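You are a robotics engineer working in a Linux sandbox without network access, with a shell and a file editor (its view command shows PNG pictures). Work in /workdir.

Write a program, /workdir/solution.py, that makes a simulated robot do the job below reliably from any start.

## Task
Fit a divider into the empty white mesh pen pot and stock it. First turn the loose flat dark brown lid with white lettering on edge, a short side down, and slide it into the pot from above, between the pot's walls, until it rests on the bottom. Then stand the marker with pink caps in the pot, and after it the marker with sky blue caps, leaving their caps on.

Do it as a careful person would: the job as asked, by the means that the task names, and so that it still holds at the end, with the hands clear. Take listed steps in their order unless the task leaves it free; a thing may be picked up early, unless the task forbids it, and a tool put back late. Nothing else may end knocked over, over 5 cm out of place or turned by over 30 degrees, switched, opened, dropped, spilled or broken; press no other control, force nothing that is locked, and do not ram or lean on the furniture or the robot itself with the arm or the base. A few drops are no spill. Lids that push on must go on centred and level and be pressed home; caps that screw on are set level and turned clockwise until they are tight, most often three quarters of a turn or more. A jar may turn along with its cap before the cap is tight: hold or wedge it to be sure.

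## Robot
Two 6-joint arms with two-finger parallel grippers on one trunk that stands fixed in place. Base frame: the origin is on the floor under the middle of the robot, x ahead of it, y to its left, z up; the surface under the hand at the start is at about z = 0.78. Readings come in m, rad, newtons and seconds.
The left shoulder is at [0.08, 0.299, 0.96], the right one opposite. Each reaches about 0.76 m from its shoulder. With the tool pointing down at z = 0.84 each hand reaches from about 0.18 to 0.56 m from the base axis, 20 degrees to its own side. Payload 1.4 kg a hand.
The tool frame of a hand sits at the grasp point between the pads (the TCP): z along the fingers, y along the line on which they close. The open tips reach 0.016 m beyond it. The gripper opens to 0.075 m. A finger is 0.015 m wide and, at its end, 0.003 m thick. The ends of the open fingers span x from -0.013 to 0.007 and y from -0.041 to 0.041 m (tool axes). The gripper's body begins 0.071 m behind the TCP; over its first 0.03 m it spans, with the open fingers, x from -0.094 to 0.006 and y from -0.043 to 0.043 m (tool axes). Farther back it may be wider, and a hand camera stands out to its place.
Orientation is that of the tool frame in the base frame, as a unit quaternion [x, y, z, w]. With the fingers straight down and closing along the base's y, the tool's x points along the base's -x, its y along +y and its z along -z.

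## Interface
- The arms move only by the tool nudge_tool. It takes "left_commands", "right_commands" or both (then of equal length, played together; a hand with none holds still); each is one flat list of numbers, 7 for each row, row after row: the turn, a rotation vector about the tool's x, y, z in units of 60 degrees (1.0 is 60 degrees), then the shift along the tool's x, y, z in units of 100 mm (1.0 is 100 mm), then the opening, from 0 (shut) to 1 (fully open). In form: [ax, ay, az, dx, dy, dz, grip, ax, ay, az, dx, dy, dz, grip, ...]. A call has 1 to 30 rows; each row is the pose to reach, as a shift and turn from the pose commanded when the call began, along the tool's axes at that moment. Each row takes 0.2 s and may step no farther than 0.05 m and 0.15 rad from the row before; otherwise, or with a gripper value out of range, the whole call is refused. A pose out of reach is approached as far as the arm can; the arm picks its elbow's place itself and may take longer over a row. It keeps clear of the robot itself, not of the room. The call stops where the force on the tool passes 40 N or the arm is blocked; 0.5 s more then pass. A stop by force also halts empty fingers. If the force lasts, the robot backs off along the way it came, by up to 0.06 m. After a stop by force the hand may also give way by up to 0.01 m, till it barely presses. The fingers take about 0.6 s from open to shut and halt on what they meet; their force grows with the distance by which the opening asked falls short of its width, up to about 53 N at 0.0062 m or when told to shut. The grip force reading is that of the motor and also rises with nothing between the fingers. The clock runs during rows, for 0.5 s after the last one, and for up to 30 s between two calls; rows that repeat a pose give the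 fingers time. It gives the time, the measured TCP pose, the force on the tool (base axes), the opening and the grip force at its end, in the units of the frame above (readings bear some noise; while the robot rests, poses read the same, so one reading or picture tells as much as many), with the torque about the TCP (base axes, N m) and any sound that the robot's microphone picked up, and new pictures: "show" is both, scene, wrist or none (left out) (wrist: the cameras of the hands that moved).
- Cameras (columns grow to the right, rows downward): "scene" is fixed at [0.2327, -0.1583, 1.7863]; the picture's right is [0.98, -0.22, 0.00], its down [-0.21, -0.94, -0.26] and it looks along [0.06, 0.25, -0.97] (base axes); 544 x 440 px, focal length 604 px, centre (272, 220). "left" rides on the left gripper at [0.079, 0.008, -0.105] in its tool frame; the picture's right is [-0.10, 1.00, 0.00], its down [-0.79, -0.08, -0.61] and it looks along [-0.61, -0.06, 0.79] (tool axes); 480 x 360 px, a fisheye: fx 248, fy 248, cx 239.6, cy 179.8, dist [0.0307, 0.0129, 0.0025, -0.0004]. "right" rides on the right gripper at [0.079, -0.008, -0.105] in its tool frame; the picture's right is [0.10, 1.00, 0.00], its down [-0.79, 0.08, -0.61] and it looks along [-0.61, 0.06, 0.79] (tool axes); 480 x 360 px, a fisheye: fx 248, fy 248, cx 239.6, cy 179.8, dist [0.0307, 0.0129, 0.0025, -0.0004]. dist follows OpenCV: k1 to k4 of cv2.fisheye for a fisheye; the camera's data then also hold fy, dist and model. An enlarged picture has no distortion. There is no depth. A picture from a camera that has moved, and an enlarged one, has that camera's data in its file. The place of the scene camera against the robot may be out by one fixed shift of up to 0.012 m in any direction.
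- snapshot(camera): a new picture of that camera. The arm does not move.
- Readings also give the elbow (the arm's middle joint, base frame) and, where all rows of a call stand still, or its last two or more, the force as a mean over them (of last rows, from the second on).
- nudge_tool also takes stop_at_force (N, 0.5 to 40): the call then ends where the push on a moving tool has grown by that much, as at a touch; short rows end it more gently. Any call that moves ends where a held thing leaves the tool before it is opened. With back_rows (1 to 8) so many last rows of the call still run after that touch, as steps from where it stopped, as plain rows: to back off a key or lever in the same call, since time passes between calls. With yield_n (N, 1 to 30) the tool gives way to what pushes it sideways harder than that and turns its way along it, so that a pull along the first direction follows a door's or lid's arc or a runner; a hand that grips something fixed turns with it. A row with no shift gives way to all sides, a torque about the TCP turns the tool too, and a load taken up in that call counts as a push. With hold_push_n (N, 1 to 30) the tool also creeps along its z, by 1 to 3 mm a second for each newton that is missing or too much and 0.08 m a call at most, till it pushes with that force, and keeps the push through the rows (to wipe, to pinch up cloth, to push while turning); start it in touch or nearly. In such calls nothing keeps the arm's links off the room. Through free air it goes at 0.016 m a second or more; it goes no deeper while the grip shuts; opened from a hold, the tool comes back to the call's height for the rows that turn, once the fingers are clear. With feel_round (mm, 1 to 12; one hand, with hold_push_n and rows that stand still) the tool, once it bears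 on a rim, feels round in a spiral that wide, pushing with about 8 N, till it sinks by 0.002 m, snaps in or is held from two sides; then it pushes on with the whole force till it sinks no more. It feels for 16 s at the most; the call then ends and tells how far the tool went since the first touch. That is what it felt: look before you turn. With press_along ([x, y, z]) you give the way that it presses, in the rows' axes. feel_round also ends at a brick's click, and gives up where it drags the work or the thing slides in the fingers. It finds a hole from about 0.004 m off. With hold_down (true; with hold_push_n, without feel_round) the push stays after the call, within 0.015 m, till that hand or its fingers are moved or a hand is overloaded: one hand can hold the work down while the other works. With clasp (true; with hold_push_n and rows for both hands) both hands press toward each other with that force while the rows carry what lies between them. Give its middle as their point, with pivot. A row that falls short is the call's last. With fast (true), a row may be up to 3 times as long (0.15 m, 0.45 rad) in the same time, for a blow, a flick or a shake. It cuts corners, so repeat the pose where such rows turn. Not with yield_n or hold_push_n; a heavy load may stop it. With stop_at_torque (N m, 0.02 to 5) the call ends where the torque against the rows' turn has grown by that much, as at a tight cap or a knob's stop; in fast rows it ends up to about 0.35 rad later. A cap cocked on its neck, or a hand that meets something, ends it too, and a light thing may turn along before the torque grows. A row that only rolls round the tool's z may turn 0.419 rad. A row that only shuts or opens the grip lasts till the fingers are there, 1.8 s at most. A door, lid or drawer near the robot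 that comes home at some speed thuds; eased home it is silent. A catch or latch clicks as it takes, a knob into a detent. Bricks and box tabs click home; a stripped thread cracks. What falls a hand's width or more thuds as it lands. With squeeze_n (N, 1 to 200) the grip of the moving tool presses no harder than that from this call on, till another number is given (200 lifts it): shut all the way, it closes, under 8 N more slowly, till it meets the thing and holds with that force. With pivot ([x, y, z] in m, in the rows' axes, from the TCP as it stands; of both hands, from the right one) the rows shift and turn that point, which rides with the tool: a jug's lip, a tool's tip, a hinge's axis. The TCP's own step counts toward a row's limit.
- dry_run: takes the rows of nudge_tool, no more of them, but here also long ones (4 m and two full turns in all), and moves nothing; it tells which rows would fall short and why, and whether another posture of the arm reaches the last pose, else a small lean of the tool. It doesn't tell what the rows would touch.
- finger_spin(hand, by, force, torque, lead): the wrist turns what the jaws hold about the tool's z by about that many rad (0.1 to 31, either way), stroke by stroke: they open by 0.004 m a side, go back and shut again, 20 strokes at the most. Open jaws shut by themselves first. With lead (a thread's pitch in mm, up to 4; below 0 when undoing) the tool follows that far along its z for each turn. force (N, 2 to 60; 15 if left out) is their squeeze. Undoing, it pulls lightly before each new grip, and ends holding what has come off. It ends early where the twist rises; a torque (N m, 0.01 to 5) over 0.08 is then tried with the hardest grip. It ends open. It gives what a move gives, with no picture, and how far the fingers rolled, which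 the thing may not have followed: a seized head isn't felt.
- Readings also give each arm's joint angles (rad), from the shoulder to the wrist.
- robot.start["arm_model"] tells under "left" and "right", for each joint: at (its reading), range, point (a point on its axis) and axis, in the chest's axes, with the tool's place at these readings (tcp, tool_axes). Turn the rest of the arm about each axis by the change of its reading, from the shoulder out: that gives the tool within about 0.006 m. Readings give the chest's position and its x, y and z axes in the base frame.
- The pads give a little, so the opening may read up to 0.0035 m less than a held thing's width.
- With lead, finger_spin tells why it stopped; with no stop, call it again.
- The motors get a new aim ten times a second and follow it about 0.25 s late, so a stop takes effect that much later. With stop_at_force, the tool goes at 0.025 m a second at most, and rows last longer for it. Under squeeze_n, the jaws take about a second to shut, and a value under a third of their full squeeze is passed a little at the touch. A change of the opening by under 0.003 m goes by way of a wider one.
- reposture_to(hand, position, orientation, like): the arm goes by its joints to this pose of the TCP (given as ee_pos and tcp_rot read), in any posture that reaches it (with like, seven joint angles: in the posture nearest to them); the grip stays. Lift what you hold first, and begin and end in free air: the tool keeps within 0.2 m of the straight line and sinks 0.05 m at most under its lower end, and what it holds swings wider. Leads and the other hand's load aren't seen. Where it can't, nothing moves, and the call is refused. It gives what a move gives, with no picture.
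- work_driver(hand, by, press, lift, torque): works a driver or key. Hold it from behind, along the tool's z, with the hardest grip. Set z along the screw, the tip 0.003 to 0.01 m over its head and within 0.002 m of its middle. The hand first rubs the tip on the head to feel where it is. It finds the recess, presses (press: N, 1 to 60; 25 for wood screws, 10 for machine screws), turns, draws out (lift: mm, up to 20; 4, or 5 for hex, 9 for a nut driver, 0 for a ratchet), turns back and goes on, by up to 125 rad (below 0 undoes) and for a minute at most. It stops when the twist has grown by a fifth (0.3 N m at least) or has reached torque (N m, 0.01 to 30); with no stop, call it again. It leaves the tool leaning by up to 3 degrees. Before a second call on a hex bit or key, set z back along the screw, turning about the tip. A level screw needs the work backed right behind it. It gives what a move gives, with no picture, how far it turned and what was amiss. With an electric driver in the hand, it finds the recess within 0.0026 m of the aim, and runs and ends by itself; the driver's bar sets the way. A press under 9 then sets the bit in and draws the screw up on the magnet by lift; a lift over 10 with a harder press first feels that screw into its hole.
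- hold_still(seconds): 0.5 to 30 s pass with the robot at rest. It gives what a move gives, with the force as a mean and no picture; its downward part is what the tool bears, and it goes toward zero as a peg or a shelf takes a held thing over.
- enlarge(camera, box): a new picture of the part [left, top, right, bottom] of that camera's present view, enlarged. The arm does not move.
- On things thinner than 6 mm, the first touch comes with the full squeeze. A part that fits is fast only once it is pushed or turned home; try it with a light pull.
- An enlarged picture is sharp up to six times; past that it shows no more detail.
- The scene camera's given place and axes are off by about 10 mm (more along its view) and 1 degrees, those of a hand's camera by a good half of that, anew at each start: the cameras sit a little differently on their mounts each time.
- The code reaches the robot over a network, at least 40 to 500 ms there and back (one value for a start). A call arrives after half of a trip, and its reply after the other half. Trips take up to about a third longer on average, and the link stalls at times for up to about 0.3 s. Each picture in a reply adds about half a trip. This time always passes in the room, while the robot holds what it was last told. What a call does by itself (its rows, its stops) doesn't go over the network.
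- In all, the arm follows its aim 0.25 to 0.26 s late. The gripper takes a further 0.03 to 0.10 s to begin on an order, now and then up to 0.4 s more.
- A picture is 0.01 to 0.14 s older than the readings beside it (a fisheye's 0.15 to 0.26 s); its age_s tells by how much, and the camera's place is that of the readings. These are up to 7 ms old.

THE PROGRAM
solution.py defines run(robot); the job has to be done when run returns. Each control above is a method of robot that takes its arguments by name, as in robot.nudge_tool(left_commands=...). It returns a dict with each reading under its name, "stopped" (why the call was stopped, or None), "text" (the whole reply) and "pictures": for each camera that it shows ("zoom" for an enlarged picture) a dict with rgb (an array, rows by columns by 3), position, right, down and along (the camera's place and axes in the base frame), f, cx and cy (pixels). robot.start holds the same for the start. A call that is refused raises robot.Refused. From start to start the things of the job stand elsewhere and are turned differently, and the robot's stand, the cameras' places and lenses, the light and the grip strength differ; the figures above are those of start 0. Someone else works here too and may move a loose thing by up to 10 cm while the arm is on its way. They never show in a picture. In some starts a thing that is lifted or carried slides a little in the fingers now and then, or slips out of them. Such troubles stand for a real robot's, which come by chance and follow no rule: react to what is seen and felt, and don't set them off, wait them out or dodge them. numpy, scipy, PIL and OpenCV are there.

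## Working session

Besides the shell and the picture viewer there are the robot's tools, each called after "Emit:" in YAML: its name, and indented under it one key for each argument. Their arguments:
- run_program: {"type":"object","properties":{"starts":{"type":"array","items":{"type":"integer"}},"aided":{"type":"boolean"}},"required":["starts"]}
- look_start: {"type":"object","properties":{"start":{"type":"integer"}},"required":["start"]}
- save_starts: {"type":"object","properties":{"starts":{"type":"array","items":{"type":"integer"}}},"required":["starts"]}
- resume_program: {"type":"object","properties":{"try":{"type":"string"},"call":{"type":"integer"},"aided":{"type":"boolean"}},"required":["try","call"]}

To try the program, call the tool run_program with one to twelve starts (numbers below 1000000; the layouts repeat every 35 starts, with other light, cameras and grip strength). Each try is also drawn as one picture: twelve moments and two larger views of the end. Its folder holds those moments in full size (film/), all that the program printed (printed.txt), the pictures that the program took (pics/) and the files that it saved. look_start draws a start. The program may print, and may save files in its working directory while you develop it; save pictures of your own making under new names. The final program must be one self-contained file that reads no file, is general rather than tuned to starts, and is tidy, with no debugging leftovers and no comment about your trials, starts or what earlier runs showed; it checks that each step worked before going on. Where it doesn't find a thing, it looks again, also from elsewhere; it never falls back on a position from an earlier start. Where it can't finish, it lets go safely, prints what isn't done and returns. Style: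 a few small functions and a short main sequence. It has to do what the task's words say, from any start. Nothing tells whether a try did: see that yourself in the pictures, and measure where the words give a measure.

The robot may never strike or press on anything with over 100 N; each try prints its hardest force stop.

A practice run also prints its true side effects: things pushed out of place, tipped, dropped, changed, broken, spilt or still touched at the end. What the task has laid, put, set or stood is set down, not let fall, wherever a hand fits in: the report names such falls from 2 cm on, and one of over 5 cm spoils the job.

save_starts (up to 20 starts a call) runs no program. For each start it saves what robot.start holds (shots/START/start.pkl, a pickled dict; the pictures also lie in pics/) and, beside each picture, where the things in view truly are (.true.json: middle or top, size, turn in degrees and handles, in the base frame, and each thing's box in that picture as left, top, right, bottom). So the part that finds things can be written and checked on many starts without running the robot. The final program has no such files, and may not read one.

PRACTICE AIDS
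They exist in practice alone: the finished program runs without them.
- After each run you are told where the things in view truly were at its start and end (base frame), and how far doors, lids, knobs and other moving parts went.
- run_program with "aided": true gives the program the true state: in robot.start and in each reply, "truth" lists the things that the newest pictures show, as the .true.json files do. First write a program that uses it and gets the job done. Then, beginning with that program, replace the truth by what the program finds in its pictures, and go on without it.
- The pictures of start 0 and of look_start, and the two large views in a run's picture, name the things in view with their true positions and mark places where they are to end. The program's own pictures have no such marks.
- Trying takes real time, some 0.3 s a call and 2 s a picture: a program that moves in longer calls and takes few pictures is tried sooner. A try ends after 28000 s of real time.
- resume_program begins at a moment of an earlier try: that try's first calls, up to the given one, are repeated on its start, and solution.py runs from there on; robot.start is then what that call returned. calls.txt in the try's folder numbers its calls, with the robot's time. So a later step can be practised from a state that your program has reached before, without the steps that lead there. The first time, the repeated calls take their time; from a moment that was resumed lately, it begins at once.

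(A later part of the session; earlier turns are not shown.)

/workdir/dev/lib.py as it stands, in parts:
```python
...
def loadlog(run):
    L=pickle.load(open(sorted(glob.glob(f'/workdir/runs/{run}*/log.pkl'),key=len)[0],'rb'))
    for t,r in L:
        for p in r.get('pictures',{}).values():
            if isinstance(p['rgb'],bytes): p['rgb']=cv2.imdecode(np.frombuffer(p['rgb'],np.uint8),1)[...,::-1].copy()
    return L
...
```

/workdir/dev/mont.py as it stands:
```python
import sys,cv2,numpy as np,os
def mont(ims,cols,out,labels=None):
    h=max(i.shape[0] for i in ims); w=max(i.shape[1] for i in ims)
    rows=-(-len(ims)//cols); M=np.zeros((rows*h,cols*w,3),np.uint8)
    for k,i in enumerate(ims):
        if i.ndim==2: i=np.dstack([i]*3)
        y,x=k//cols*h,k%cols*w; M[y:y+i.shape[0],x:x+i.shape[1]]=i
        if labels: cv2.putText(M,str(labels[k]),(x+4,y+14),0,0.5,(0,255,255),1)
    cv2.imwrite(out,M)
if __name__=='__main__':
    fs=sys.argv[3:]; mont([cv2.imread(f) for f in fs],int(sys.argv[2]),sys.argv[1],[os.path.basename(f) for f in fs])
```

```bash
cd /workdir && cat src/c_arm.py src/d_job.py
```

```text
# ---------------------------------------------------------------- the arms

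JOINTS = [0, 1, 3, 4, 5, 6]
SLACK = 0.001 * np.array([3.5, 10, 7, 6, 6, 5])  # friction keeps each joint so far behind its aim
CLEAR = TABLE + 0.2  # above everything on the table


def leaning(place, tilt, side=0):
    """A tool pose that is tilted by so many degrees from upright, with wrist and camera towards the bearing side."""
    return shift(place) @ turn("z", side + 180) @ turn("y", 180 - tilt)


class Arm:
    """One arm. Its poses are true ones: the readings, corrected by what its camera last saw of the table."""

    def __init__(self, robot, hand):
        self.robot, self.hand, self.side, self.reply = robot, hand, 1 if hand == "left" else -1, robot.start
        model, chest = robot.start["arm_model"][hand], np.array(robot.start["chest position"])
        self.rest, self.range = np.array(model["at"])[JOINTS], np.array(model["range"])[JOINTS] + [0.03, -0.03]
        self.points, self.axes = np.array(model["point"])[JOINTS] + chest, unit(np.array(model["axis"])[JOINTS])
        self.tool = frame(Rotation.from_matrix(np.transpose(model["tool_axes"])).as_matrix(), model["tcp"] + chest)
        self.offset, self.twist = np.zeros(3), np.eye(4)
        self.aim, self.grip = self.angles, 1.0
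        self.load = self.held = None  # what it holds, and that thing's pose in the tool
        view = View(robot.start["pictures"][hand], hand).balance()
        self.camera = inv(fit(view, FINGERS, self.pose, (6, 4, 7, 0.5, 0.5, 0.5))[0]) @ view.pose

    @property
    def reading(self):
        return frame(Rotation.from_quat(self.reply[f"{self.hand}_tcp_rot"]).as_matrix(),
                     self.reply[f"{self.hand}_ee_pos"])

    @property
    def pose(self):
        return shift(self.offset) @ self.reading @ self.twist

    @property
    def angles(self):
        return self.solve(self.pose, np.array(self.reply[f"{self.hand}_joint angles"])[JOINTS])[0]

    @property
    def gap(self):
        return self.reply[f"{self.hand}_finger_gap"]

    def forward(self, angles):
        """The tool's reading at these joint angles, and how the joints move it."""
        pose, points, axes = np.eye(4), [], []
        for rotation, point, axis in zip(Rotation.from_rotvec(self.axes * (angles - self.rest)[:, None]).as_matrix(),
                                         self.points, self.axes):
            points.append(carry(pose, point))
            axes.append(pose[:3, :3] @ axis)
            pose = pose @ frame(rotation, point - rotation @ point)
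        pose = pose @ self.tool
        return pose, np.c_[np.cross(axes, pose[:3, 3] - points) @ pose[:3, :3], 0.2 * (axes @ pose[:3, :3])].T

    def solve(self, target, angles=None):
        """Joint angles for a pose, and how far they keep from the joints' stops (below 0: out of reach)."""
        target = shift(-self.offset) @ target @ inv(self.twist)
        if angles is None:
            angles = np.array([-np.radians(bearing(target[:3, 3] - self.points[0])), 0.4, 1.8, 0.8, 1.57, 0])
        for _ in range(30):
            pose, effect = self.forward(angles)
            miss = step_between(pose, target) * [1, 1, 1, 0.2, 0.2, 0.2]
            if np.linalg.norm(miss) < 2e-5:
                return angles, np.min((angles[:, None] - self.range) * [1, -1])
            change = effect.T @ np.linalg.solve(effect @ effect.T + 1e-5 * np.eye(6), miss)
            angles = (angles + change * min(1, 0.3 / np.abs(change).max()) + np.pi) % (2 * np.pi) - np.pi
        return angles, -9

    def reach(self, target, angles=None):
        """Joint angles for a pose, or for one close by if a joint's stop is in the way."""
        angles, margin = self.solve(target, angles)
        if margin < -0.2:
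            raise Trouble(f"the {self.hand} arm does not reach that far")
        return np.clip(angles, *self.range.T)

    def facing(self, pose):
        """A level frame at this pose's place, with its x towards the shoulder."""
        return shift(pose[:3, 3]) @ turn("z", bearing(self.points[0] - pose[:3, 3]))

    def lowest(self, pose):
        """The height of the fingertips, or of the load's lower end, at a pose."""
        ends = carry(self.held, np.outer([-0.5, 0.5], [self.load.length, 0, 0])) if self.load else [TIP * UP]
        return carry(pose, ends)[:, 2].min()

    def raised(self, angles):
        """These angles with the shoulder lifted until the hand and its load are clear of everything."""
        while self.lowest(self.forward(angles)[0]) < CLEAR:
            angles = angles - [0, 0.02, 0, 0, 0, 0]
        return angles

    def play(self, aims, **options):
        """Send joint angles as rows, and keep track of the aim that the motors were last given."""
        steps = [step_between(self.forward(self.aim)[0], self.forward(aim)[0]) for aim in aims]
        rows = [[*step[3:] / np.radians(60), *step[:3] * 10, self.grip] for step in steps]
        self.reply = self.robot.nudge_tool(**{f"{self.hand}_commands": np.ravel(rows).tolist()}, **options)
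        self.aim = self.angles if self.reply["stopped"] else aims[-1]
        if self.load and self.gap < self.load.width - 0.006:
            lost, self.load = self.load, None
            raise Trouble(f"the {lost.name} slipped out of the fingers")
        if self.reply["stopped"]:
            raise Trouble(f"the {self.hand} arm was stopped: {self.reply['stopped']}")

    def follow(self, path):
        """Go through joint angles, from the present ones on, aiming ahead of each joint by its slack."""
        lead, aims = self.aim - path[0], [self.aim]
        for here, there in zip(path, path[1:]):
            way = np.tanh((there - here) / 0.001)
            lead = way * np.clip(np.sign(way) * lead, 0.8 * SLACK, 1.6 * SLACK)
            count = int(np.abs(there + lead - aims[-1]) @ [1.3, 1.3, 1, 1, 1, 1] / 0.085) + 1
            aims += list(np.linspace(aims[-1], there + lead, count + 1)[1:])
        aims.append(aims[-1])
        for k in range(1, len(aims), 30):
            self.play(aims[k:k + 30])
        self.aim = np.clip(self.aim, self.angles - 2.2 * SLACK, self.angles + 2.2 * SLACK)  # rows may fall short

    def line(self, target):
        """Joint angles along the straight way to a pose."""
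        step, path = step_between(self.pose, target), [self.angles]
        for part in np.linspace(0, 1, int(np.linalg.norm(step[:3]) / 0.008) + 2)[1:]:
            path.append(self.reach(self.pose @ motion(part * step), path[-1]))
        return path

    def move(self, target, within=None):
        """Go straight to the target; if `within` is given, again while the readings are more than that off."""
        for _ in range(3):
            self.follow(self.line(target))
            miss = np.linalg.norm(step_between(self.pose, target) * [1, 1, 1, 0.07, 0.07, 0.07])
            if within is None or miss < within:
                break
        if miss > 0.011:
            raise Trouble(f"the {self.hand} hand was held up on its way")

    def travel(self, target):
        """Rise, swing over to the target high above the table, and come down to it."""
        if self.lowest(self.pose) < RIM - 0.01:
            self.follow(self.line(shift((RIM - self.lowest(self.pose)) * UP) @ self.pose))
        first, last = self.angles, self.reach(target)
        self.follow([first, *map(self.raised, np.linspace(first, last, 6)), last])

    def set_grip(self, gap, **options):
        self.grip = gap / OPEN
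        self.play([self.aim] * 3, **options)

    def let_go(self):
        thing, self.load = self.load, None
        self.set_grip(thing.room)

    def look(self, table):
        """A picture from the hand's camera, by which the arm also learns where it truly is."""
        view = View(self.robot.snapshot(camera=self.hand)["pictures"][self.hand], self.hand)
        view.pose = self.pose @ self.camera
        register(view.balance(), table)
        true = view.pose @ inv(self.camera)
        self.offset, self.twist = true[:3, 3] - self.reading[:3, 3], frame(self.reading[:3, :3].T @ true[:3, :3], 0)
        return view

    def park(self):
        """Lift the hand and take it aside, out of the scene camera's way."""
        aside = leaning([0.27, 0.45 * self.side, CLEAR + 0.07], 10, 180 + 20 * self.side)
        if np.linalg.norm((self.pose - aside)[:3, 3]) > 0.04:
            self.travel(aside)
        if self.grip < 1 and not self.load:
            self.set_grip(OPEN)


# ---------------------------------------------------------------- the workplace

class Bench:
    """The arms, the scene camera, the pot, and a map of the table in whose frame everything is measured."""

    def __init__(self, robot):
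        self.robot, self.arms = robot, [Arm(robot, "right"), Arm(robot, "left")]
        self.scene_error, self.pot = np.eye(4), None
        self.park()
        scene = self.scene()
        tiles = [self.zoom(scene, [x, y, TABLE], 0.16) for x in (0.66, 0.38) for y in (-0.3, 0.3, 0)]
        self.tiles = [scene] + [tile for tile in tiles if tile]
        self.table = top_view(self.tiles, lambda view: view.rgb)

    def calibrate(self):
        """Put the map to scale: the size of the lid's lettering tells how far away the scene camera is."""
        pose, view = self.find(LID)
        if view.camera == "scene":
            size = np.linalg.norm(fit(view, LID, pose, (1, 1, 0, 0, 0, 0.5, 2.5))[0][:3, 0])
            self.scene_error = shift((view.pose - pose)[:3, 3] * (1 / size - 1))
            for tile in self.tiles:
                tile.pose = self.scene_error @ tile.given
            self.table = top_view(self.tiles, lambda view: view.rgb)

    @property
    def holder(self):
        return next((arm for arm in self.arms if arm.load), None)

    def park(self):
        for arm in self.arms:
            arm.park()

    def scene(self):
        view = View(self.robot.snapshot(camera="scene")["pictures"]["scene"], "scene")
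        view.pose = self.scene_error @ view.given
        return view.balance()

    def zoom(self, wide, place, reach):
        """An enlarged view of a place in a wide view; None if it lies outside."""
        points = place + reach * unit(random.normal(size=(1, 2000, 3))) * [1, 1, 0.5]
        pixels = wide.pixels(points[0])
        box = np.clip([pixels.min(0), pixels.max(0)], 0, wide.rgb.shape[1::-1]).astype(int)
        if np.min(box[1] - box[0]) < 30:
            return None
        view = View(self.robot.enlarge(camera=wide.camera, box=box.ravel().tolist())["pictures"]["zoom"], wide.camera)
        view.pose = wide.pose @ inv(wide.given) @ view.given
        ratios = (view.sample(view.rgb, points) + 1) / (wide.sample(wide.rgb, points) + 0.01)
        return view.balance(np.nanmedian(ratios[0], axis=0))

    def views(self):
        """The table as the scene camera sees it, and then as each empty hand does from above."""
        self.park()
        yield self.scene()
        for arm, y in zip(self.arms, (-0.15, 0.15)):
            if not arm.load:
                self.park()
                arm.travel(leaning([0.32, y, CLEAR + 0.07], 10, 180))
                yield arm.look(self.table)

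    def find(self, thing):
        """Where a thing is on the table, and the view that shows it."""
        for wide in self.views():
            for pose in search([wide], thing):
                view = self.zoom(wide, pose[:3, 3], max(thing.length / 2 + 0.025, 0.85 * thing.height)) or wide
                pose, score = fit(view, thing, pose, (3, 3, 0, 0, 0, 3 * (thing is not POT)))
                if score > thing.sure:
                    self.park()
                    return pose, view
        raise Trouble(f"the {thing.name} was not found")

    def post(self, arm):
        """Take a hand to where its camera sees the pot: past its own load, or well away from the other hand's."""
        spot, back = arm.facing(self.pot), max(0.125, np.linalg.norm(arm.points[0] - self.pot[:3, 3]) - 0.45)
        if self.holder not in (arm, None):
            spot, back = spot @ turn("z", -22 * arm.side), 0.19
        arm.travel(spot @ leaning([back, 0.125 * bool(arm.load), 0.135], 32))

    def watch(self, arm):
        """The pot's exact pose as that hand sees it, and a wide and a close view."""
        wide = arm.look(self.table)
        close = self.zoom(wide, self.pot[:3, 3], 0.06) or wide
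        return sight(close, POT, self.pot, (3, 3, 0, 0, 0, 0)), wide, close


def sight(view, thing, pose, spread):
    """The exact pose of a thing that should be near the given one."""
    pose, score = fit(view, thing, pose, spread)
    if score < thing.sure:
        raise Trouble(f"the {thing.name} is not where it was")
    return pose


# ---------------------------------------------------------------- picking up and putting down

TILT = 30  # of the tool as it takes a thing; with the thing on end, the hand is then above the table and the pot
HAND = 0.001 * np.array([[x, y, z] for x, z in ((0, -70), (-50, -70), (-94, -70), (-94, -130), (90, -105))
                         for y in (-48, 0, 48)])


def grasp_on(thing, end, hold, tilt):
    """The tool in the thing's axes: the tips on the table, `hold` from the middle, the wrist leaning outwards."""
    tips = [hold, 0, 0.009 * abs(np.sin(np.radians(tilt))) - thing.height]
    return turn("z", end) @ shift(tips) @ turn("y", 180 + tilt) @ shift(-TIP * UP)


def approach(thing, grasp, height):
    """The tool on its way down to a grasp: behind the lid's end, as the open fingers barely clear its sides."""
    return shift([0.026 * (thing is LID) * np.sign(grasp[0, 3]), 0, height]) @ grasp


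def ease(bench, arm, thing, pose, grasp):
    """How well an arm gets to a thing on the table, for its joints and for the pot; below 0 it does not."""
    tools = [pose @ grasp, pose @ approach(thing, grasp, 0.11)]
    hand = np.r_[HAND, np.outer([-1, 1], [0, thing.room / 2 + 0.01, 0])]
    room = min(np.hypot(*carry(inv(bench.pot) @ tool, hand).T[:2]).min() for tool in tools) - POT_RADIUS - 0.012
    return min(10 * room, *(arm.solve(tool)[1] for tool in tools))


def choose_grasp(bench, thing, pose, holds, tilts):
    """The ease, the arm and the grasp of the easiest of these ways to take a thing."""
    grasps = [grasp_on(thing, *way) for way in product((0, 180), holds, tilts)]
    return max(((ease(bench, arm, thing, pose, grasp), arm, grasp) for arm, grasp in product(bench.arms, grasps)),
               key=itemgetter(0))


def pick_up(bench, arm, thing, pose, grasp):
    """Come down to the thing by stages, looking at each, and take hold of it."""
    arm.set_grip(thing.room)
    arm.travel(pose @ approach(thing, grasp, 0.1))
    pose = sight(arm.look(bench.table), thing, pose, (4, 4, 0.5, 0, 0, 3))
    for height, within in ((0.045, 0.004), (0.008, 0.0015)):
        for _ in range(4):
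            arm.move(pose @ approach(thing, grasp, height), within)
            pose = sight(arm.look(bench.table), thing, pose, (3, 3, 0.5, 0, 0, 2))
            if abs(step_between(pose @ approach(thing, grasp, height), arm.pose)[1]) < within:
                break
    for height in (0.004, -0.0025):
        arm.move(pose @ shift(height * UP) @ grasp)
    pose = sight(arm.look(bench.table), thing, pose, (3, 3, 0.5, 0, 0, 2))
    if np.linalg.norm((arm.pose - pose @ grasp)[:3, 3]) > 0.007:
        raise Trouble(f"the fingers did not get down round the {thing.name}")
    arm.set_grip(0, squeeze_n=30)
    arm.load, arm.held = thing, inv(arm.pose) @ pose
    if abs(arm.gap - thing.width) > 0.004:
        arm.let_go()
        raise Trouble(f"the fingers did not close on the {thing.name}")


def free_spot(bench, arm):
    """A pose on a bare part of the table at which the load can be laid down and is then easy to take."""
    thing, view = arm.load, next(bench.views())
    patch = np.mgrid[-1:1:30j, -1:1:15j, :1].T[0] * [thing.length / 2 + 0.02, thing.width / 2 + 0.03, 0]

    def merit(pose):
        bare = np.mean(np.abs(np.log(view.sample(view.rgb, carry(pose, patch)) + 0.03)).max(-1) < 0.7)
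        return min(10 * (bare - 0.96), ease(bench, arm, thing, pose, inv(arm.held)),
                   choose_grasp(bench, thing, pose, [thing.hold], [TILT])[0])

    spots = product((0.37, 0.42, 0.47), np.arange(-0.28, 0.3, 0.07), (90, 270))
    return max((shift([x, y, TABLE + thing.height]) @ turn("z", yaw) for x, y, yaw in spots), key=merit)


def put_down(bench):
    """Lay the load on the table and let go."""
    arm = bench.holder
    tool = free_spot(bench, arm) @ inv(arm.held)
    arm.travel(shift(0.1 * UP) @ tool)
    for height in (0.04, 0):
        arm.look(bench.table)
        arm.move(shift(height * UP) @ tool, 0.004)
    arm.let_go()


def fetch(bench, thing):
    """Get the thing into a hand by one end; if it lies awkwardly for that, first lay it somewhere better."""
    for _ in range(2):
        pose, _ = bench.find(thing)
        merit, arm, grasp = choose_grasp(bench, thing, pose, [thing.hold], [TILT])
        if merit > 0:
            return pick_up(bench, arm, thing, pose, grasp)
        merit, arm, grasp = choose_grasp(bench, thing, pose, [thing.hold, thing.length / 2 - 0.013], [-25, 0, 15, 35])
        if merit < 0:
            break
        pick_up(bench, arm, thing, pose, grasp)
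        put_down(bench)
    raise Trouble(f"the {thing.name} lies out of reach")


# ---------------------------------------------------------------- putting in

# The load's lower end, stage by stage: depth under the rim, shift to the side, roll. The lid goes in corner first.
DEEP = [(depth, 0, 0) for depth in np.linspace(0.022, RIM - FLOOR + 0.002, 6)]
LID_STAGES = [(-0.05, 0, 0), (-0.018, -0.004, -12), (-0.003, -0.004, -12), (0.001, 0.002, -12), (0.012, 0, -12), *DEEP]
MARKER_STAGES = [(-0.075, 0, 0), (-0.018, 0, 0), (0.006, 0, 0), *DEEP]


def upright(arm, foot):
    """The tool pose that stands the load along the z of the frame foot, the wrist towards its x, the tips clear."""
    flip = turn("z", 0 if inv(arm.held)[0, 3] > 0 else 180)
    pose = foot @ turn("z", 180) @ turn("y", -90) @ shift([arm.load.length / 2, 0, 0]) @ flip @ inv(arm.held)
    return shift(max(RIM + 0.002 - carry(pose, [0.004, 0, TIP])[2], 0) * UP) @ pose


def check_hold(bench, arm, watcher):
    """See that the pot is still there, and how the load now sits; a marker's slant only shows from the side."""
    own, (_, side, _) = arm.look(bench.table), bench.watch(watcher)
    pose = arm.pose @ arm.held
    if arm.load is LID:
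        pose = sight(own, LID, pose, (5, 1.5, 4, 1.5, 4, 1.5))
    else:
        pose = fit(own, arm.load, pose, (0, 2, 0, 0, 0, 1.5))[0]
        pose = fit(side, arm.load, pose, (6, 0, 6, 0, 4, 0))[0]
    arm.held = inv(arm.pose) @ pose


def find_divider(view, pot):
    """The pose of the lid's upper edge as measured from the pot's mouth, its y pointing ahead."""
    rough = [fit(view, DIVIDER, pot @ turn("z", yaw), (0, 6, 0, 0, 0, 6))[0] for yaw in range(-165, 0, 15)]
    edge, score = max((fit(view, DIVIDER, edge, (1, 1, 0, 0, 0, 2)) for edge in rough), key=itemgetter(1))
    if score < DIVIDER.sure:
        raise Trouble("the lid is not to be seen in the pot")
    return inv(pot) @ edge @ turn("z", 180 * (edge[0, 1] < 0))


def compartment(edge, facing, way):
    """The way into the pot's far (1) or near (-1) half: leaning along the divider, away from the hand."""
    middle = edge[:3, 1] * (edge[:3, 3] @ edge[:3, 1] + way * (POT_RADIUS + 0.004)) / 2
    askew = edge[:3, :3].T @ facing[:3, :3]
    return frame(edge[:3, :3], facing[:3, 3] + middle) @ turn("y", -6 * np.sign(askew[0, 0])) @ frame(askew, 0)


def line_up(bench, arm, watcher, foot):
    """Bring the load's lower end to a place above the pot, correcting by what both hands see."""
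    for _ in range(4):
        arm.move(upright(arm, foot), 0.0025)
        check_hold(bench, arm, watcher)
        if np.linalg.norm((arm.pose @ inv(upright(arm, foot)) @ foot - foot)[:3, 3] * [1, 1, 0.6]) < 0.0028:
            break


def plan_entry(bench, arm):
    """Look at the pot from the hand with the load; the poses of the load's lower end on its way in."""
    bench.post(arm)
    bench.pot, _, close = bench.watch(arm)
    way_in, stages = arm.facing(bench.pot), LID_STAGES
    if arm.load is not LID:
        way_in = compartment(find_divider(close, bench.pot), way_in, 1 if arm.load is PINK else -1)
        stages = MARKER_STAGES
    return [way_in @ shift([0, aside, -depth]) @ turn("x", roll) for depth, aside, roll in stages]


def put_in(bench):
    """Turn the load on end, lower it into the pot while the other hand watches, and let go at the bottom."""
    arm, watcher = sorted(bench.arms, key=lambda arm: not arm.load)
    high, low, *inside = plan_entry(bench, arm)
    watcher.offset = arm.offset
    arm.travel(upright(arm, high))
    bench.post(watcher)
    check_hold(bench, arm, watcher)
    line_up(bench, arm, watcher, low)
    for foot in inside:
        arm.move(upright(arm, foot))
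        if FLOOR + 0.02 < foot[2, 3] < RIM - 0.02:
            arm.look(bench.table)
    arm.let_go()
    arm.move(arm.pose @ shift(-0.07 * UP))


def stands_in_pot(bench, thing):
    """Whether two cameras agree that the lid's edge is level with the rim, or that a marker's cap is above it."""
    bench.pot, far = bench.find(POT)
    bench.post(bench.arms[0])
    pot, wide, close = bench.watch(bench.arms[0])
    if thing is LID:
        apart = step_between(find_divider(far, bench.pot), find_divider(close, pot))
        return abs(apart[1]) < 0.012 and abs(np.sin(apart[5])) < 0.25
    above = pot[:3, 3] + np.mgrid[-0.08:0.08:0.003, -0.08:0.08:0.003, 0.02:0.07:0.003].reshape(3, 54, -1).T
    caps = [view.sample(view.tints[thing.parts[-1][0]], above) > 0.3 for view in (far, wide)]
    return np.sum(np.all(caps, axis=0)) > 40


# ---------------------------------------------------------------- the job

def attempt(step, bench, *arguments):
    """What a step returns; None if it does not work."""
    try:
        return step(bench, *arguments)
    except (Trouble, bench.robot.Refused) as trouble:
        print(trouble)


def bring_in(bench, thing):
    bench.pot, _ = bench.find(POT)
    if not bench.holder:
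        fetch(bench, thing)
    put_in(bench)


def stock(bench, thing):
    """Try until the thing is seen standing in the pot; every other try begins with a fresh grip."""
    for count in range(8):
        attempt(bring_in, bench, thing)
        if not bench.holder and attempt(stands_in_pot, bench, thing):
            return True
        if bench.holder and count % 2:
            attempt(put_down, bench)
    return False


def run(robot):
    bench, to_do = Bench(robot), [LID, PINK, BLUE]
    attempt(Bench.calibrate, bench)
    while to_do and stock(bench, to_do[0]):
        to_do.pop(0)
    attempt(Bench.park, bench)
    print("not in the pot: " + ", ".join(thing.name for thing in to_do) if to_do else "done")
```

```bash
cd /workdir && cat dev/f.sh; sed -n 1,110p runs/014_start18/dbg.txt | cut -c1-200; cat build.sh; ls dev
```

```text
#!/bin/sh
# f.sh RUN 'sed range'
sed 's/ \+/ /g; s/\[ /[/g; s/ True corr/ c/; s/ gap.*//; s/brown ink pad //; s/ marker//; s/-0\. /0 /g; s/ 0\. / 0 /g; s/ 0\. / 0 /g; s/ tcp \[.*//; s/ at \[.*//; s/ call [0-9]*//; s/ F \[.*//' /workdir/runs/$1/dbg.txt | sed -n "$2" | cut -c1-110
    fit fingers #0 0.59 moved [-4.7 -7.4  4.5  0.2  0.1 -0.1] at [ 264.6 -474.6  969.3]
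    fit fingers #0 0.61 moved [ 3.   4.6 -0.7 -0.1  0.2 -0. ] at [299.5 145.9 978.4]
    fit lid #16 0.93 moved [ 0.7 -1.9  0.   0.   0.  -0.4] at [ 436.1 -208.7  785.7]
    fit lid #16 0.93 moved [ 0. -0.  0.  0.  0. -0.] at [ 436.1 -208.7  785.7] size 0.9999
    fit pot #20 0.49 moved [0.6 0.9 0.  0.  0.  0. ] at [480.6 -71.1 878. ]
== fetch lid call 14
    fit lid #23 0.93 moved [ 0.7 -1.9  0.   0.   0.  -0.4] at [ 436.1 -208.7  785.7]
== pick_up lid call 16
  look #30 call 20 right True corr [ -8.2 -13.6   7.3] [-0.3  2.   3.8] tcp [ 426.1 -291.1  905.1] gap 0.0751
      TRUE brown ink pad lid [0.45, -0.2, 0.786] yaw -90.0 tilt 0 [0.78, 0.791]
      TRUE pink marker [0.42, 0.115, 0.787] yaw 0.0 tilt 90 [0.78, 0.793]
      TRUE sky blue marker [0.51, 0.135, 0.787] yaw 0.0 tilt 90 [0.78, 0.793]
      TRUE pen pot [0.493, -0.062, 0.829] yaw -48.0 tilt 0 [0.78, 0.878]
    fit lid #30 0.81 moved [-0.  -0.2 -0.   0.   0.  -0.1] at [ 435.9 -208.7  785.7]
  move right t=50.6 calls 1 left [ 0.6 -0.5 -0.3] [-0.1  0.3  0.2] F [0.5, -0.3, 1.0]
  look #35 call 22 right True corr [-0.8 -0.4 -0.2] [-0.2  0.1 -0. ] tcp [ 435.1 -277.6  842.8] gap 0.0751
    fit lid #35 0.86 moved [-0.  -0.1 -0.   0.   0.  -0. ] at [ 435.8 -208.6  785.6]
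  move right t=55.4 calls 1 left [-0.5 -0.6  0.4] [-0.2  0.3  0.1] F [-0.1, 0.1, 1.5]
  look #40 call 24 right True corr [-0.3 -0.  -0.3] [-0.1  0.1 -0.1] tcp [ 434.3 -277.3  806.5] gap 0.0751
    fit lid #40 0.88 moved [ 0.  -0.1 -0.1  0.   0.   0.1] at [ 435.7 -208.7  785.6]
  move right t=60.0 calls 1 left [-2.   0.7 -1.7] [0.2 0.3 0.1] F [3.1, -0.8, -1.1]
  LAG right [ 0.5  1.5 -0.3 -2.8  1.2  1.7]
  move right t=61.2 calls 1 left [-0.   0.   3.6] [ 0.   0.1 -0.1] F [-5.4, 1.0, 3.0]
  look #47 call 27 right True corr [-0.3 -0.2 -0.2] [ 0.3 -0.   0.2] tcp [ 435.1 -250.9  799.2] gap 0.075
    fit lid #47 0.89 moved [ 0.  -0.1 -0.   0.   0.  -0. ] at [ 435.7 -208.7  785.5]
== put_in call 28
  look #57 call 32 right True corr [-8.2  2.9 -7.3] [-1.7 -1.3 -0.6] tcp [ 420.8 -238.5 1003.6] gap 0.0674
      TRUE brown ink pad lid [0.428, -0.233, 0.959] yaw 30.0 tilt 63 [0.914, 1.004]
    fit pot #59 0.31 moved [-0.6  2.1  0.   0.   0.   0. ] at [480. -69. 878.]
  look #67 call 38 right True corr [ 2.3 -3.7 -7.1] [ 0.6  1.3 -1.2] tcp [ 468.8  -77.6 1009.3] gap 0.0674
      TRUE brown ink pad lid [0.494, -0.064, 0.966] yaw 95.0 tilt 89 [0.918, 1.015]
  look #69 call 39 left True corr [  8.8  12.7 -13.8] [3.2 4.6 0.5] tcp [402.4 115.1 999.4] gap 0.0751
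    fit pot #71 0.60 moved [ 0.1 -2.4  0.   0.   0.   0. ] at [480.  -71.4 878. ]
    fit lid #67 0.91 moved [-0.2  1.4  0.2 -0.2 -1.   0.2] at [480.3 -72.9 966.5]
  LAG right [-1.7  0.7  1.1 -1.7 -1.3  3. ]
  move right t=118.0 calls 1 left [-0.5  0.4 -2.2] [ 0.1  0.4 -0.6] F [0.7, 1.4, 2.1]
  look #76 call 42 right True corr [-1.6  1.2  2.2] [ 0.3 -0.1  0.3] tcp [474.  -86.3 983.9] gap 0.0674
      TRUE brown ink pad lid [0.495, -0.064, 0.942] yaw -55.0 tilt 89 [0.889, 0.995]
  look #78 call 43 left True corr [ 0.5 -0.4  0.5] [ 0.1  0.1 -0.2] tcp [402.9 114.7 999.9] gap 0.0751
      TRUE brown ink pad lid [0.495, -0.064, 0.941] yaw -55.0 tilt 89 [0.889, 0.994]
    fit pot #80 0.54 moved [ 0.5 -1.5  0.   0.   0.   0. ] at [480.4 -70.5 878. ]
    fit lid #76 0.90 moved [ 0.   0.   0.1 -0.1 -0.4 -0. ] at [480.5 -73.  941.9]
  move right t=128.6 calls 1 left [ 0.  -0.9 -1.2] [0.1 0.1 0.1] F [-0.2, 1.1, 1.2]
  move right t=129.8 calls 1 left [-0.8  0.5 -0.6] [-0.3 -0.1  0.1] F [-0.9, -0.1, 1.6]
  move right t=131.1 calls 1 left [-0.9  1.  -0.1] [-0.2  0.   0.1] F [-0.6, -1.0, 1.8]
  move right t=133.8 calls 1 left [-0.4 -0.2 -0.6] [0.  0.  0.1] F [0.2, -0.2, 2.4]
  look #91 call 49 right True corr [ 1.7 -2.7 -1.2] [-0.1 -0.1 -0.2] tcp [470.7 -77.7 944. ] gap 0.0674
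      TRUE brown ink pad lid [0.496, -0.062, 0.901] yaw 49.0 tilt 89 [0.854, 0.948]
      TRUE pen pot [0.493, -0.064, 0.829] yaw -47.0 tilt 0 [0.78, 0.878]
  move right t=138.1 calls 1 left [-0.3 -0.7 -1. ] [ 0.4 -0.1  0.1] F [-0.1, -1.1, 0.7]
  look #95 call 51 right True corr [ 0.3 -0.6  0.1] [-0.  -0.  -0.1] tcp [469.4 -76.1 930.1] gap 0.0674
      TRUE brown ink pad lid [0.495, -0.061, 0.887] yaw 57.0 tilt 89 [0.84, 0.935]
  move right t=142.9 calls 1 left [-0.3 -1.1 -0.7] [ 0.3  0.3 -0. ] F [0.2, -0.8, 2.5]
  look #99 call 53 right True corr [ 0.2 -0.  -0.3] [ 0.1  0.  -0. ] tcp [469.4 -76.  915.2] gap 0.0674
      TRUE brown ink pad lid [0.494, -0.061, 0.872] yaw 50.0 tilt 88 [0.825, 0.92]
      TRUE pen pot [0.493, -0.063, 0.829] yaw -47.0 tilt 0 [0.78, 0.878]
  LAG right [ 0.2  1.   1.5 -3.2 -1.6  0.7]
  move right t=147.6 calls 1 left [-0.1 -0.6  0.2] [ 0.1  0.3 -0.1] F [0.4, 1.0, 1.8]
  look #103 call 55 right True corr [ 0.1 -0.1  0. ] [ 0.2 -0.   0. ] tcp [469.4 -75.5 901.6] gap 0.0674
      TRUE brown ink pad lid [0.494, -0.06, 0.859] yaw 49.0 tilt 89 [0.811, 0.906]
  LAG right [-0.1  1.2  1.  -0.7 -2.2  0.5]
  move right t=151.5 calls 1 left [ 0.3 -0.7  0.9] [ 0.2 -0.3 -0. ] F [0.4, -0.6, 3.1]
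  move right t=152.7 calls 1 left [ 0.1 -0.1  0.9] [ 0.1 -0.2 -0.1] F [-3.5, -2.1, 0.4]
  LAG right [-0.3 -1.3  0.4  3.8 -0.8 -0.2]
  move right t=157.2 calls 1 left [ 1.   0.6 -0.4] [ 0.3 -0.4  0.1] F [3.2, 1.5, 0.0]
== stands_in_pot lid call 59
    fit pot #120 0.65 moved [ 0.8 -0.2  0.   0.   0.   0. ] at [ 454.8 -102.2  878. ]
  look #125 call 68 right True corr [-2.   5.3  4.8] [-0.2 -0.   0.7] tcp [ 340.1 -154.2 1018. ] gap 0.0749
      TRUE brown ink pad lid [0.469, -0.093, 0.831] yaw -142.0 tilt 90 [0.784, 0.878]
      TRUE pen pot [0.467, -0.094, 0.829] yaw -42.0 tilt 0 [0.78, 0.878]
    fit pot #127 0.37 moved [-0.6  0.6  0.   0.   0.   0. ] at [ 454.3 -101.7  878. ]
    divider #120 0.80 [  2.5   0.3   0.    0.    0.  -59.5]
    divider #127 0.72 [  1.5   1.1   0.    0.    0.  -59.5]
   -> True
    fit pot #135 0.65 moved [ 0.8 -0.2  0.   0.   0.   0. ] at [ 454.8 -102.2  878. ]
== fetch pink marker call 73
    fit pink marker #138 0.75 moved [ 1.6  0.2  0.   0.   0.  -0.4] at [407.8  93.6 786.7]
== pick_up pink marker call 75
  look #145 call 79 left True corr [-1.4 -6.2  9.6] [-9.2 -4.9 -1. ] tcp [407.  127.8 907.4] gap 0.0381
    fit pink marker #145 0.70 moved [-2.4  0.7 -0.3  0.   0.  -0.1] at [407.1  91.2 786.4]
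  move left t=235.4 calls 1 left [-0.7 -0.   0.2] [-0.  -0.4  0.2] F [-1.1, 0.0, 2.0]
  look #150 call 81 left True corr [-1.4 -1.5 -2.8] [-0.2 -0.3  0.1] tcp [405.2 129.7 840.6] gap 0.0381
    fit pink marker #150 0.69 moved [ 0.4 -0.4 -0.2  0.   0.   0. ] at [407.4  91.7 786.2]
  move left t=240.0 calls 1 left [ 0.5  0.2 -0.4] [ 0.  -0.   0.1] F [0.5, -0.5, 1.7]
  look #155 call 83 left True corr [-1.   0.2 -0.4] [0.6 0.4 0.1] tcp [407.2 132.1 805.1] gap 0.0381
    fit pink marker #155 0.57 moved [ 0.1  0.5 -0.5  0.   0.  -0. ] at [406.9  91.8 785.8]
  move left t=243.2 calls 1 left [-1.6 -0.7 -0.5] [-0.3  0.  -0.1] F [-3.7, -0.2, 0.7]
  move left t=244.3 calls 1 left [0.  0.4 1.2] [-0.   0.1 -0.1] F [-0.8, 0.5, 2.3]
  look #162 call 86 left True corr [0.1 0.5 0.5] [ 0.1  0.1 -0. ] tcp [407.4 132.6 796.5] gap 0.0381
    fit pink marker #162 0.54 moved [-0.1  0.   0.1  0.   0.   0.1] at [406.9  91.6 785.9]
== put_in call 87
  look #173 call 92 left True corr [ 11.4  20.2 -12.5] [4.5 6.5 3.3] tcp [288.7 -80.3 997.8] gap 0.0133
      TRUE pink marker [0.296, -0.07, 0.971] yaw -140.0 tilt 35 [0.919, 1.024]
    fit pot #175 0.67 moved [-0.3  0.3  0.   0.   0.   0. ] at [ 454.6 -101.9  878. ]
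    divider #175 0.73 [  1.6   1.2   0.    0.    0.  -58.5]
  look #183 call 97 left True corr [ -1.1 -12.7 -11.1] [1.4 0.2 0.1] tcp [ 474.6 -111.8 1060.9] gap 0.0133
      TRUE pink marker [0.492, -0.108, 1.035] yaw -136.0 tilt 7 [0.976, 1.094]
  look #185 call 98 right True corr [-16.9 -23.8  20.7] [-0.7 -2.2  0.8] tcp [ 311.2 -268.9 1033. ] gap 0.0749
    fit pot #187 0.31 moved [-0.   0.9  0.   0.   0.   0. ] at [ 454.5 -101.   878. ]
    fit pink marker #183 0.20 moved [ 0.   0.7 -0.  -0.  -0.   0.2] at [ 478.8 -115.7 1019.4]
    fit pink marker #185 0.33 moved [ 3.7  0.   0.2 -0.   0.5  0. ] at [ 478.9 -115.9 1023.1]
  LAG left [-1.4 -2.2  2.2 -3.3 -0.1 -0.9]
  move left t=305.2 calls 2 left [-0.1  0.5 -2.1] [-0.2  0.2 -0.1] F [3.7, -4.3, 2.3]
  look #195 call 102 left True corr [-1.1  0.2 -0.8] [ 0.1 -0.   0.1] tcp [ 472.8  -93.8 1009.7] gap 0.0133
      TRUE pink marker [0.492, -0.09, 0.984] yaw -135.0 tilt 6 [0.924, 1.043]
  look #197 call 103 right True corr [ 0.   0.3 -0. ] [-0.  -0.  -0.1] tcp [ 311.2 -268.6 1033. ] gap 0.0749
    fit pot #199 0.34 moved [0.3 1.3 0.  0.  0.  0. ] at [ 454.9 -100.7  878. ]
    fit pink marker #195 0.20 moved [ 0.   0.1  0.  -0.  -0.  -0. ] at [478.3 -97.7 972. ]
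    fit pink marker #197 0.29 moved [-4.6 -0.  -0.  -0.   0.1  0. ] at [478.1 -97.3 967.4]
  LAG left [-0.6  1.3 -2.4  2.8 -0.1 -0.1]
#!/bin/sh
cd /workdir; cat src/[a-y]_*.py > solution.py; [ "$1" = final ] || cat dev/shim.py >> solution.py; python -c "import ast;ast.parse(open('solution.py').read())"; wc -l solution.py
arm0.py
base.py
cam.py
chain.py
dbg.sh
dev_list.py
dev_list2.py
divtest.py
e1.py
e2.py
e3.py
e4.py
f.sh
kin.py
lib.py
lidviews.pkl
map0.pkl
mont.py
moved.py
notes.py
pick.py
reg.py
sheet.py
shim.py
slides.py
src_v1
src_v2
```

```bash
cd /workdir && ls runs/014_start18 runs/014_start18/film; sed -n 55,70p runs/014_start18/calls.txt | cut -c1-220; cat dev/shim.py; cat dev/lib.py dev/pick.py dev/sheet.py
```

```text
runs/014_start18:
calls.txt
dbg.txt
film
film.png
log.pkl
pics
printed.txt
solution.py

runs/014_start18/film:
00_0s.png
01_19s.png
02_60s.png
03_87s.png
04_134s.png
05_177s.png
06_222s.png
07_282s.png
08_376s.png
09_425s.png
10_562s.png
11_614s.png
55 147.8 s snapshot
56 151.5 s nudge_tool
57 152.7 s nudge_tool
58 154.3 s nudge_tool
59 157.2 s nudge_tool
60 164.0 s nudge_tool
61 170.5 s nudge_tool
62 177.3 s nudge_tool
63 179.8 s nudge_tool
64 180.0 s snapshot
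65 180.4 s enlarge
66 187.5 s nudge_tool
67 189.9 s nudge_tool
68 190.1 s snapshot
69 195.5 s enlarge
70 205.1 s nudge_tool


# ---- practice logging (not part of the final program)
import pickle, traceback
np.set_printoptions(precision=1, suppress=True, linewidth=200)
_LOG, _T = [], {'t': 0, 'truth': []}
_out = open('dbg.txt', 'w')
def _p(*a): print(*a, file=_out, flush=True)
def _md(s): return np.r_[s[:3] * 1000, np.degrees(s[3:])]
class _Robot:
    def __init__(s, r): s._r = r; s.start = r.start; s.Refused = r.Refused; s.n = 0; _LOG.append(('start', r.start))
    def __getattr__(s, name):
        def call(**k):
            r = getattr(s._r, name)(**k); s.n += 1; _T['n'] = s.n
            _T['t'] = r.get('time', _T['t'])
            if r.get('pictures'):
                _T['truth'] = r.get('truth', [])
                for c, p in r['pictures'].items(): _T['pic'] = len(_LOG)
            _LOG.append((name, {**r, 'args': k}))
            for l in r.get('text', '').splitlines():
                if l.startswith(('stopped', 'heard')) or 'out of reach' in l: _p('   !!', s.n, l)
            return r
        return call
_vi = View.__init__
def _vinit(s, picture, camera): _vi(s, picture, camera); s.index = _T.get('pic', 0)
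View.__init__ = _vinit
_fit = fit
def fit(view, thing, pose, spread):
    q, sc = _fit(view, thing, pose, spread)
    if _T.get('mute') is not None: _T['mute'].append((sc if spread[0] else 0,)); return q, sc
    _LOG.append(('fit', dict(index=view.index, cam=view.pose.copy(), thing=thing.name, prior=pose, pose=q, score=sc)))
    _p(f'    fit {thing.name} #{view.index} {sc:.2f} moved', _md(step_between(pose, q)), 'at', q[:3, 3] * 1000, *(['size', round(np.linalg.norm(q[:3, 0]), 4)] if len(spread) > 6 else []))
    return q, sc
_reg = register
def register(view, table):
    view.placed = _reg(view, table); return view.placed
_fd = find_divider
def find_divider(view, pot):
    _T['mute'] = []
    try: e = _fd(view, pot); _p(f'    divider #{view.index} {max(_T["mute"])[0]:.2f}', _md(step_between(np.eye(4), e))); _LOG.append(('fit', dict(index=view.index, cam=view.pose.copy(), thing='divider', prior=pot, pose=pot @ e, score=max(_T['mute'])[0]))); return e
    except Trouble: _p(f'    divider #{view.index} NONE {max(_T["mute"])[0]:.2f}'); raise
    finally: _T['mute'] = None
_look = Arm.look
def _alook(s, *a, **k):
    before = s.pose; v = _look(s, *a, **k)
    _LOG.append(('look', dict(index=v.index, cam=v.pose.copy(), hand=s.hand, read=s.reading, true=s.pose, placed=v.placed, held=None if s.load is None else s.held.copy(), load=s.load and s.load.name)))
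    _p(f'  look #{v.index} call {_T["n"]} {s.hand} {v.placed} corr', (s.pose - before)[:3, 3] * 1000, _md(step_between(before, s.pose))[3:], 'tcp', s.pose[:3, 3] * 1000, 'gap', s.gap)
    for t in _T['truth']:
        if t['name'] in ('brown ink pad lid', 'pink marker', 'sky blue marker', 'pen pot') and 'centre' in t and _T.get(t['name']) != (t['centre'], t['tilt']):
            _T[t['name']] = (t['centre'], t['tilt']); _p('      TRUE', t['name'], t['centre'], 'yaw', t['yaw'], 'tilt', t['tilt'], t['foot_top_z'])
    return v
Arm.look = _alook
_play = Arm.play
def _aplay(s, aims, **k):
    _play(s, aims, **k)
    if len(aims) > 1 and aims[-1] is aims[-2]:
        lag = (s.aim - s.angles) / SLACK; _LOG.append(('lag', dict(lag=lag)))
        if abs(lag).max() > 2.2: _p('  LAG', s.hand, lag)
Arm.play = _aplay
_move = Arm.move
def _amove(s, target, *a, **k):
    n = _T.get('n', 0)
    try: return _move(s, target, *a, **k)
    finally: _p(f'  move {s.hand} t={_T["t"]} calls {_T.get("n", 0) - n} left', (s.pose - target)[:3, 3] * 1000, _md(step_between(target, s.pose))[3:], 'F', s.reply[s.hand + '_ft_force'])
Arm.move = _amove
def _tag(name):
    f = globals()[name]
    def g(*a, **k):
        _p('==', name, *[x.name for x in a if isinstance(x, Thing)], 'call', _T.get('n'))
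        try:
            r = f(*a, **k)
            if name in ('stands_in_pot', 'free_spot'): _p('   ->', r if name[0] == 's' else (r[:3, 3] * 1000, bearing(r[:3, 0])))
            return r
        except Trouble as e: _p('== TROUBLE in', name, e); raise
    globals()[name] = g
for _n in ('pick_up', 'put_in', 'fetch', 'put_down', 'free_spot', 'stands_in_pot'):
    if _n in globals(): _tag(_n)
_run = run
def run(robot):
    try: _run(_Robot(robot))
    except Exception: print(traceback.format_exc()[-600:]); _p(traceback.format_exc())
    finally:
        for t, r in _LOG:
            for p in r.get('pictures', {}).values():
                if isinstance(p['rgb'], np.ndarray): p['rgb'] = cv2.imencode('.jpg', p['rgb'][..., ::-1], [cv2.IMWRITE_JPEG_QUALITY, 97, cv2.IMWRITE_JPEG_SAMPLING_FACTOR, cv2.IMWRITE_JPEG_SAMPLING_FACTOR_444])[1].tobytes()
        pickle.dump(_LOG, open('log.pkl', 'wb'))
import pickle,json,sys,time,glob
sys.path.insert(0,'/workdir/dev')
from mont import mont
for _f in sorted(glob.glob('/workdir/src/[a-y]_*.py')): exec(compile(open(_f).read(),_f,'exec'))
np.set_printoptions(precision=1,suppress=True,linewidth=200)
def show(view,k=2):
    return cv2.resize(np.clip(view.rgb*[125,105,85],0,255).astype(np.uint8)[...,::-1],None,fx=k,fy=k,interpolation=cv2.INTER_CUBIC)
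def draw(im,view,thing,pose,k=2,col=(0,255,0)):
    for (tint,p),line in zip(thing.probes(carry(inv(pose),view.pose[:3,3])),[0]*len(thing.parts)+[1]*9):
        q=p[0] if line else (p[0]+p[1])/2
        for u in (view.pixels(carry(pose,q))+.5)*k-.5:
            if abs(u).max()<5000: cv2.circle(im,(int(round(u[0])),int(round(u[1]))),1,col,-1)
    return im
def tpose(r,h): return frame(Rotation.from_quat(r[h+'_tcp_rot']).as_matrix(),r[h+'_ee_pos'])
def mmdeg(s): return np.r_[s[:3]*1000,np.degrees(s[3:])]
def loadlog(run):
    L=pickle.load(open(sorted(glob.glob(f'/workdir/runs/{run}*/log.pkl'),key=len)[0],'rb'))
    for t,r in L:
        for p in r.get('pictures',{}).values():
            if isinstance(p['rgb'],bytes): p['rgb']=cv2.imdecode(np.frombuffer(p['rgb'],np.uint8),1)[...,::-1].copy()
    return L
def viewof(L,i,cam=None):
    v=View(list(L[i][1]['pictures'].values())[0],'x')
    for t,r in L:
        if t in('look','fit') and r['index']==i: v.pose=r['cam']
    return v
# pick.py cols scale RUN:idx ...
exec(open('/workdir/dev/lib.py').read())
cols=int(sys.argv[1]); k=float(sys.argv[2]); TH={t.name:t for t in globals().values() if isinstance(t,Thing)}
ims=[];lab=[];C={}
for a in sys.argv[3:]:
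    run,ii=a.split(':'); L=C.setdefault(run,loadlog(run+'/../'+run) if 0 else None) or loadlog(run); C[run]=L
    for i in map(int,ii.split(',')):
        v=viewof(L,i); kk=k*360/v.rgb.shape[0]; im=cv2.resize(v.rgb.astype(np.uint8)[...,::-1],None,fx=kk,fy=kk,interpolation=cv2.INTER_AREA); txt=run[4:]+'#'+str(i)
        for t2,f in L:
            if t2=='fit' and f['index']==i and f['thing'] in TH:
                v.pose=f['cam']; th=TH[f['thing']]; txt+=f" {f['thing'][:4]} {f['score']:.2f}"
                for tint,p in th.probes(carry(inv(f['pose']),v.pose[:3,3])):
                    if tint=='white' and th is LID: continue
                    for u in (v.pixels(carry(f['pose'],p[0] if tint=='white' else (p[0]+p[1])/2))+.5)*kk:
                        if 0<=u[0]<im.shape[1] and 0<=u[1]<im.shape[0]: im[int(u[1]),int(u[0])]=(0,255,0)
        ims.append(im); lab.append(txt)
mont(ims,cols,'/tmp/m.png',lab)
# sheet.py RUN [cols] [scale] [from] [to]: pictures of a try with the fits drawn
exec(open('/workdir/dev/lib.py').read())
a=sys.argv[1:]+[None]*5; L=loadlog(a[0]); cols=int(a[1] or 5); k=float(a[2] or .8); lo=int(a[3] or 1); hi=int(a[4] or 1e9)
TH={t.name:t for t in globals().values() if isinstance(t,Thing)}
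ims=[];lab=[]
for i,(t,r) in enumerate(L):
    if lo<=i<=hi and r.get('pictures'):
        v=viewof(L,i); kk=k*360/v.rgb.shape[0]; im=cv2.resize(v.rgb.astype(np.uint8)[...,::-1],None,fx=kk,fy=kk,interpolation=cv2.INTER_AREA); txt=str(i)
        for t2,f in L:
            if t2=='fit' and f['index']==i and f['thing'] in TH:
                v.pose=f['cam']; th=TH[f['thing']]; txt+=f" {f['thing'][:4]} {f['score']:.2f}"
                for tint,p in th.probes(carry(inv(f['pose']),v.pose[:3,3])):
                    if tint=='white' and th is LID: continue
                    for u in (v.pixels(carry(f['pose'],p[0] if tint=='white' else (p[0]+p[1])/2))+.5)*kk:
                        if 0<=u[0]<im.shape[1] and 0<=u[1]<im.shape[0]: im[int(u[1]),int(u[0])]=(0,255,0)
        ims.append(im); lab.append(txt)
mont(ims,cols,'/tmp/m.png',lab); print(len(ims))
```

```bash
cd /workdir && python dev/pick.py 3 1.0 014_start18:99,103,119,120,125,127 ; python - <<'E'
exec(open('/workdir/dev/lib.py').read())
L=loadlog('014_start18')
for i in range(100,128):
    t,r=L[i]
    if t in('nudge_tool','snapshot','enlarge'):
        print(i,t,r.get('time'),[k for k in r['args']], r.get('right_ee_pos'), r.get('right_ft_force'), r.get('right_finger_gap'), [l for l in r['text'].splitlines() if 'heard' in l or 'sound' in l][:2], [(x['name'],x.get('centre')) for x in r.get('truth',[]) if x['name']=='pen pot'])
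E
```

```text
101 nudge_tool 147.6 ['right_commands'] [0.4841, -0.058, 0.9085] [0.4, 1.0, 1.8] 0.0674 [] [('pen pot', None), ('pen pot', [0.493, -0.063, 0.829])]
103 snapshot None ['camera'] None None None [] [('pen pot', None), ('pen pot', [0.493, -0.063, 0.829])]
105 nudge_tool 151.5 ['right_commands'] [0.4844, -0.058, 0.8996] [0.4, -0.6, 3.1] 0.0674 [] [('pen pot', None), ('pen pot', [0.493, -0.062, 0.829])]
107 nudge_tool 152.7 ['right_commands'] [0.4842, -0.0574, 0.8996] [-3.5, -2.1, 0.4] 0.0674 [] [('pen pot', None), ('pen pot', [0.493, -0.062, 0.829])]
109 nudge_tool 154.3 ['right_commands'] [0.4843, -0.0561, 0.8978] [-2.4, -1.7, 0.8] 0.0749 [] [('pen pot', None), ('pen pot', [0.494, -0.064, 0.829])]
111 nudge_tool 157.2 ['right_commands'] [0.4333, -0.0851, 0.9337] [3.2, 1.5, 0.0] 0.0749 [] [('pen pot', None), ('pen pot', [0.467, -0.094, 0.829])]
113 nudge_tool 164.0 ['right_commands'] [0.4338, -0.3042, 0.9941] [-3.7, 1.2, -2.7] 0.0749 [] [('pen pot', None), ('pen pot', [0.467, -0.094, 0.829])]
114 nudge_tool 170.5 ['right_commands'] [0.2839, -0.4311, 1.0552] [-0.8, 2.1, -1.2] 0.0749 [] [('pen pot', None), ('pen pot', [0.467, -0.094, 0.829])]
116 nudge_tool 177.3 ['left_commands'] [0.2839, -0.4312, 1.0554] [-0.3, 0.7, -1.3] 0.0749 [] [('pen pot', None), ('pen pot', [0.467, -0.094, 0.829])]
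117 nudge_tool 179.8 ['left_commands'] [0.2839, -0.4313, 1.0554] [-0.8, 0.0, -0.8] 0.0749 [] [('pen pot', None), ('pen pot', [0.467, -0.094, 0.829])]
119 snapshot None ['camera'] None None None [] [('pen pot', None), ('pen pot', [0.467, -0.094, 0.829])]
120 enlarge None ['camera', 'box'] None None None [] [('pen pot', None), ('pen pot', [0.467, -0.094, 0.829])]
122 nudge_tool 187.5 ['right_commands'] [0.369, -0.2003, 1.0224] [3.6, 0.6, 2.5] 0.0749 [] [('pen pot', None), ('pen pot', [0.467, -0.094, 0.829])]
123 nudge_tool 189.9 ['right_commands'] [0.3569, -0.142, 1.0201] [0.5, -1.0, 2.1] 0.0749 [] [('pen pot', None), ('pen pot', [0.467, -0.094, 0.829])]
125 snapshot None ['camera'] None None None [] [('pen pot', None), ('pen pot', [0.467, -0.094, 0.829])]
127 enlarge None ['camera', 'box'] None None None [] [('pen pot', None), ('pen pot', [0.467, -0.094, 0.829])]
```

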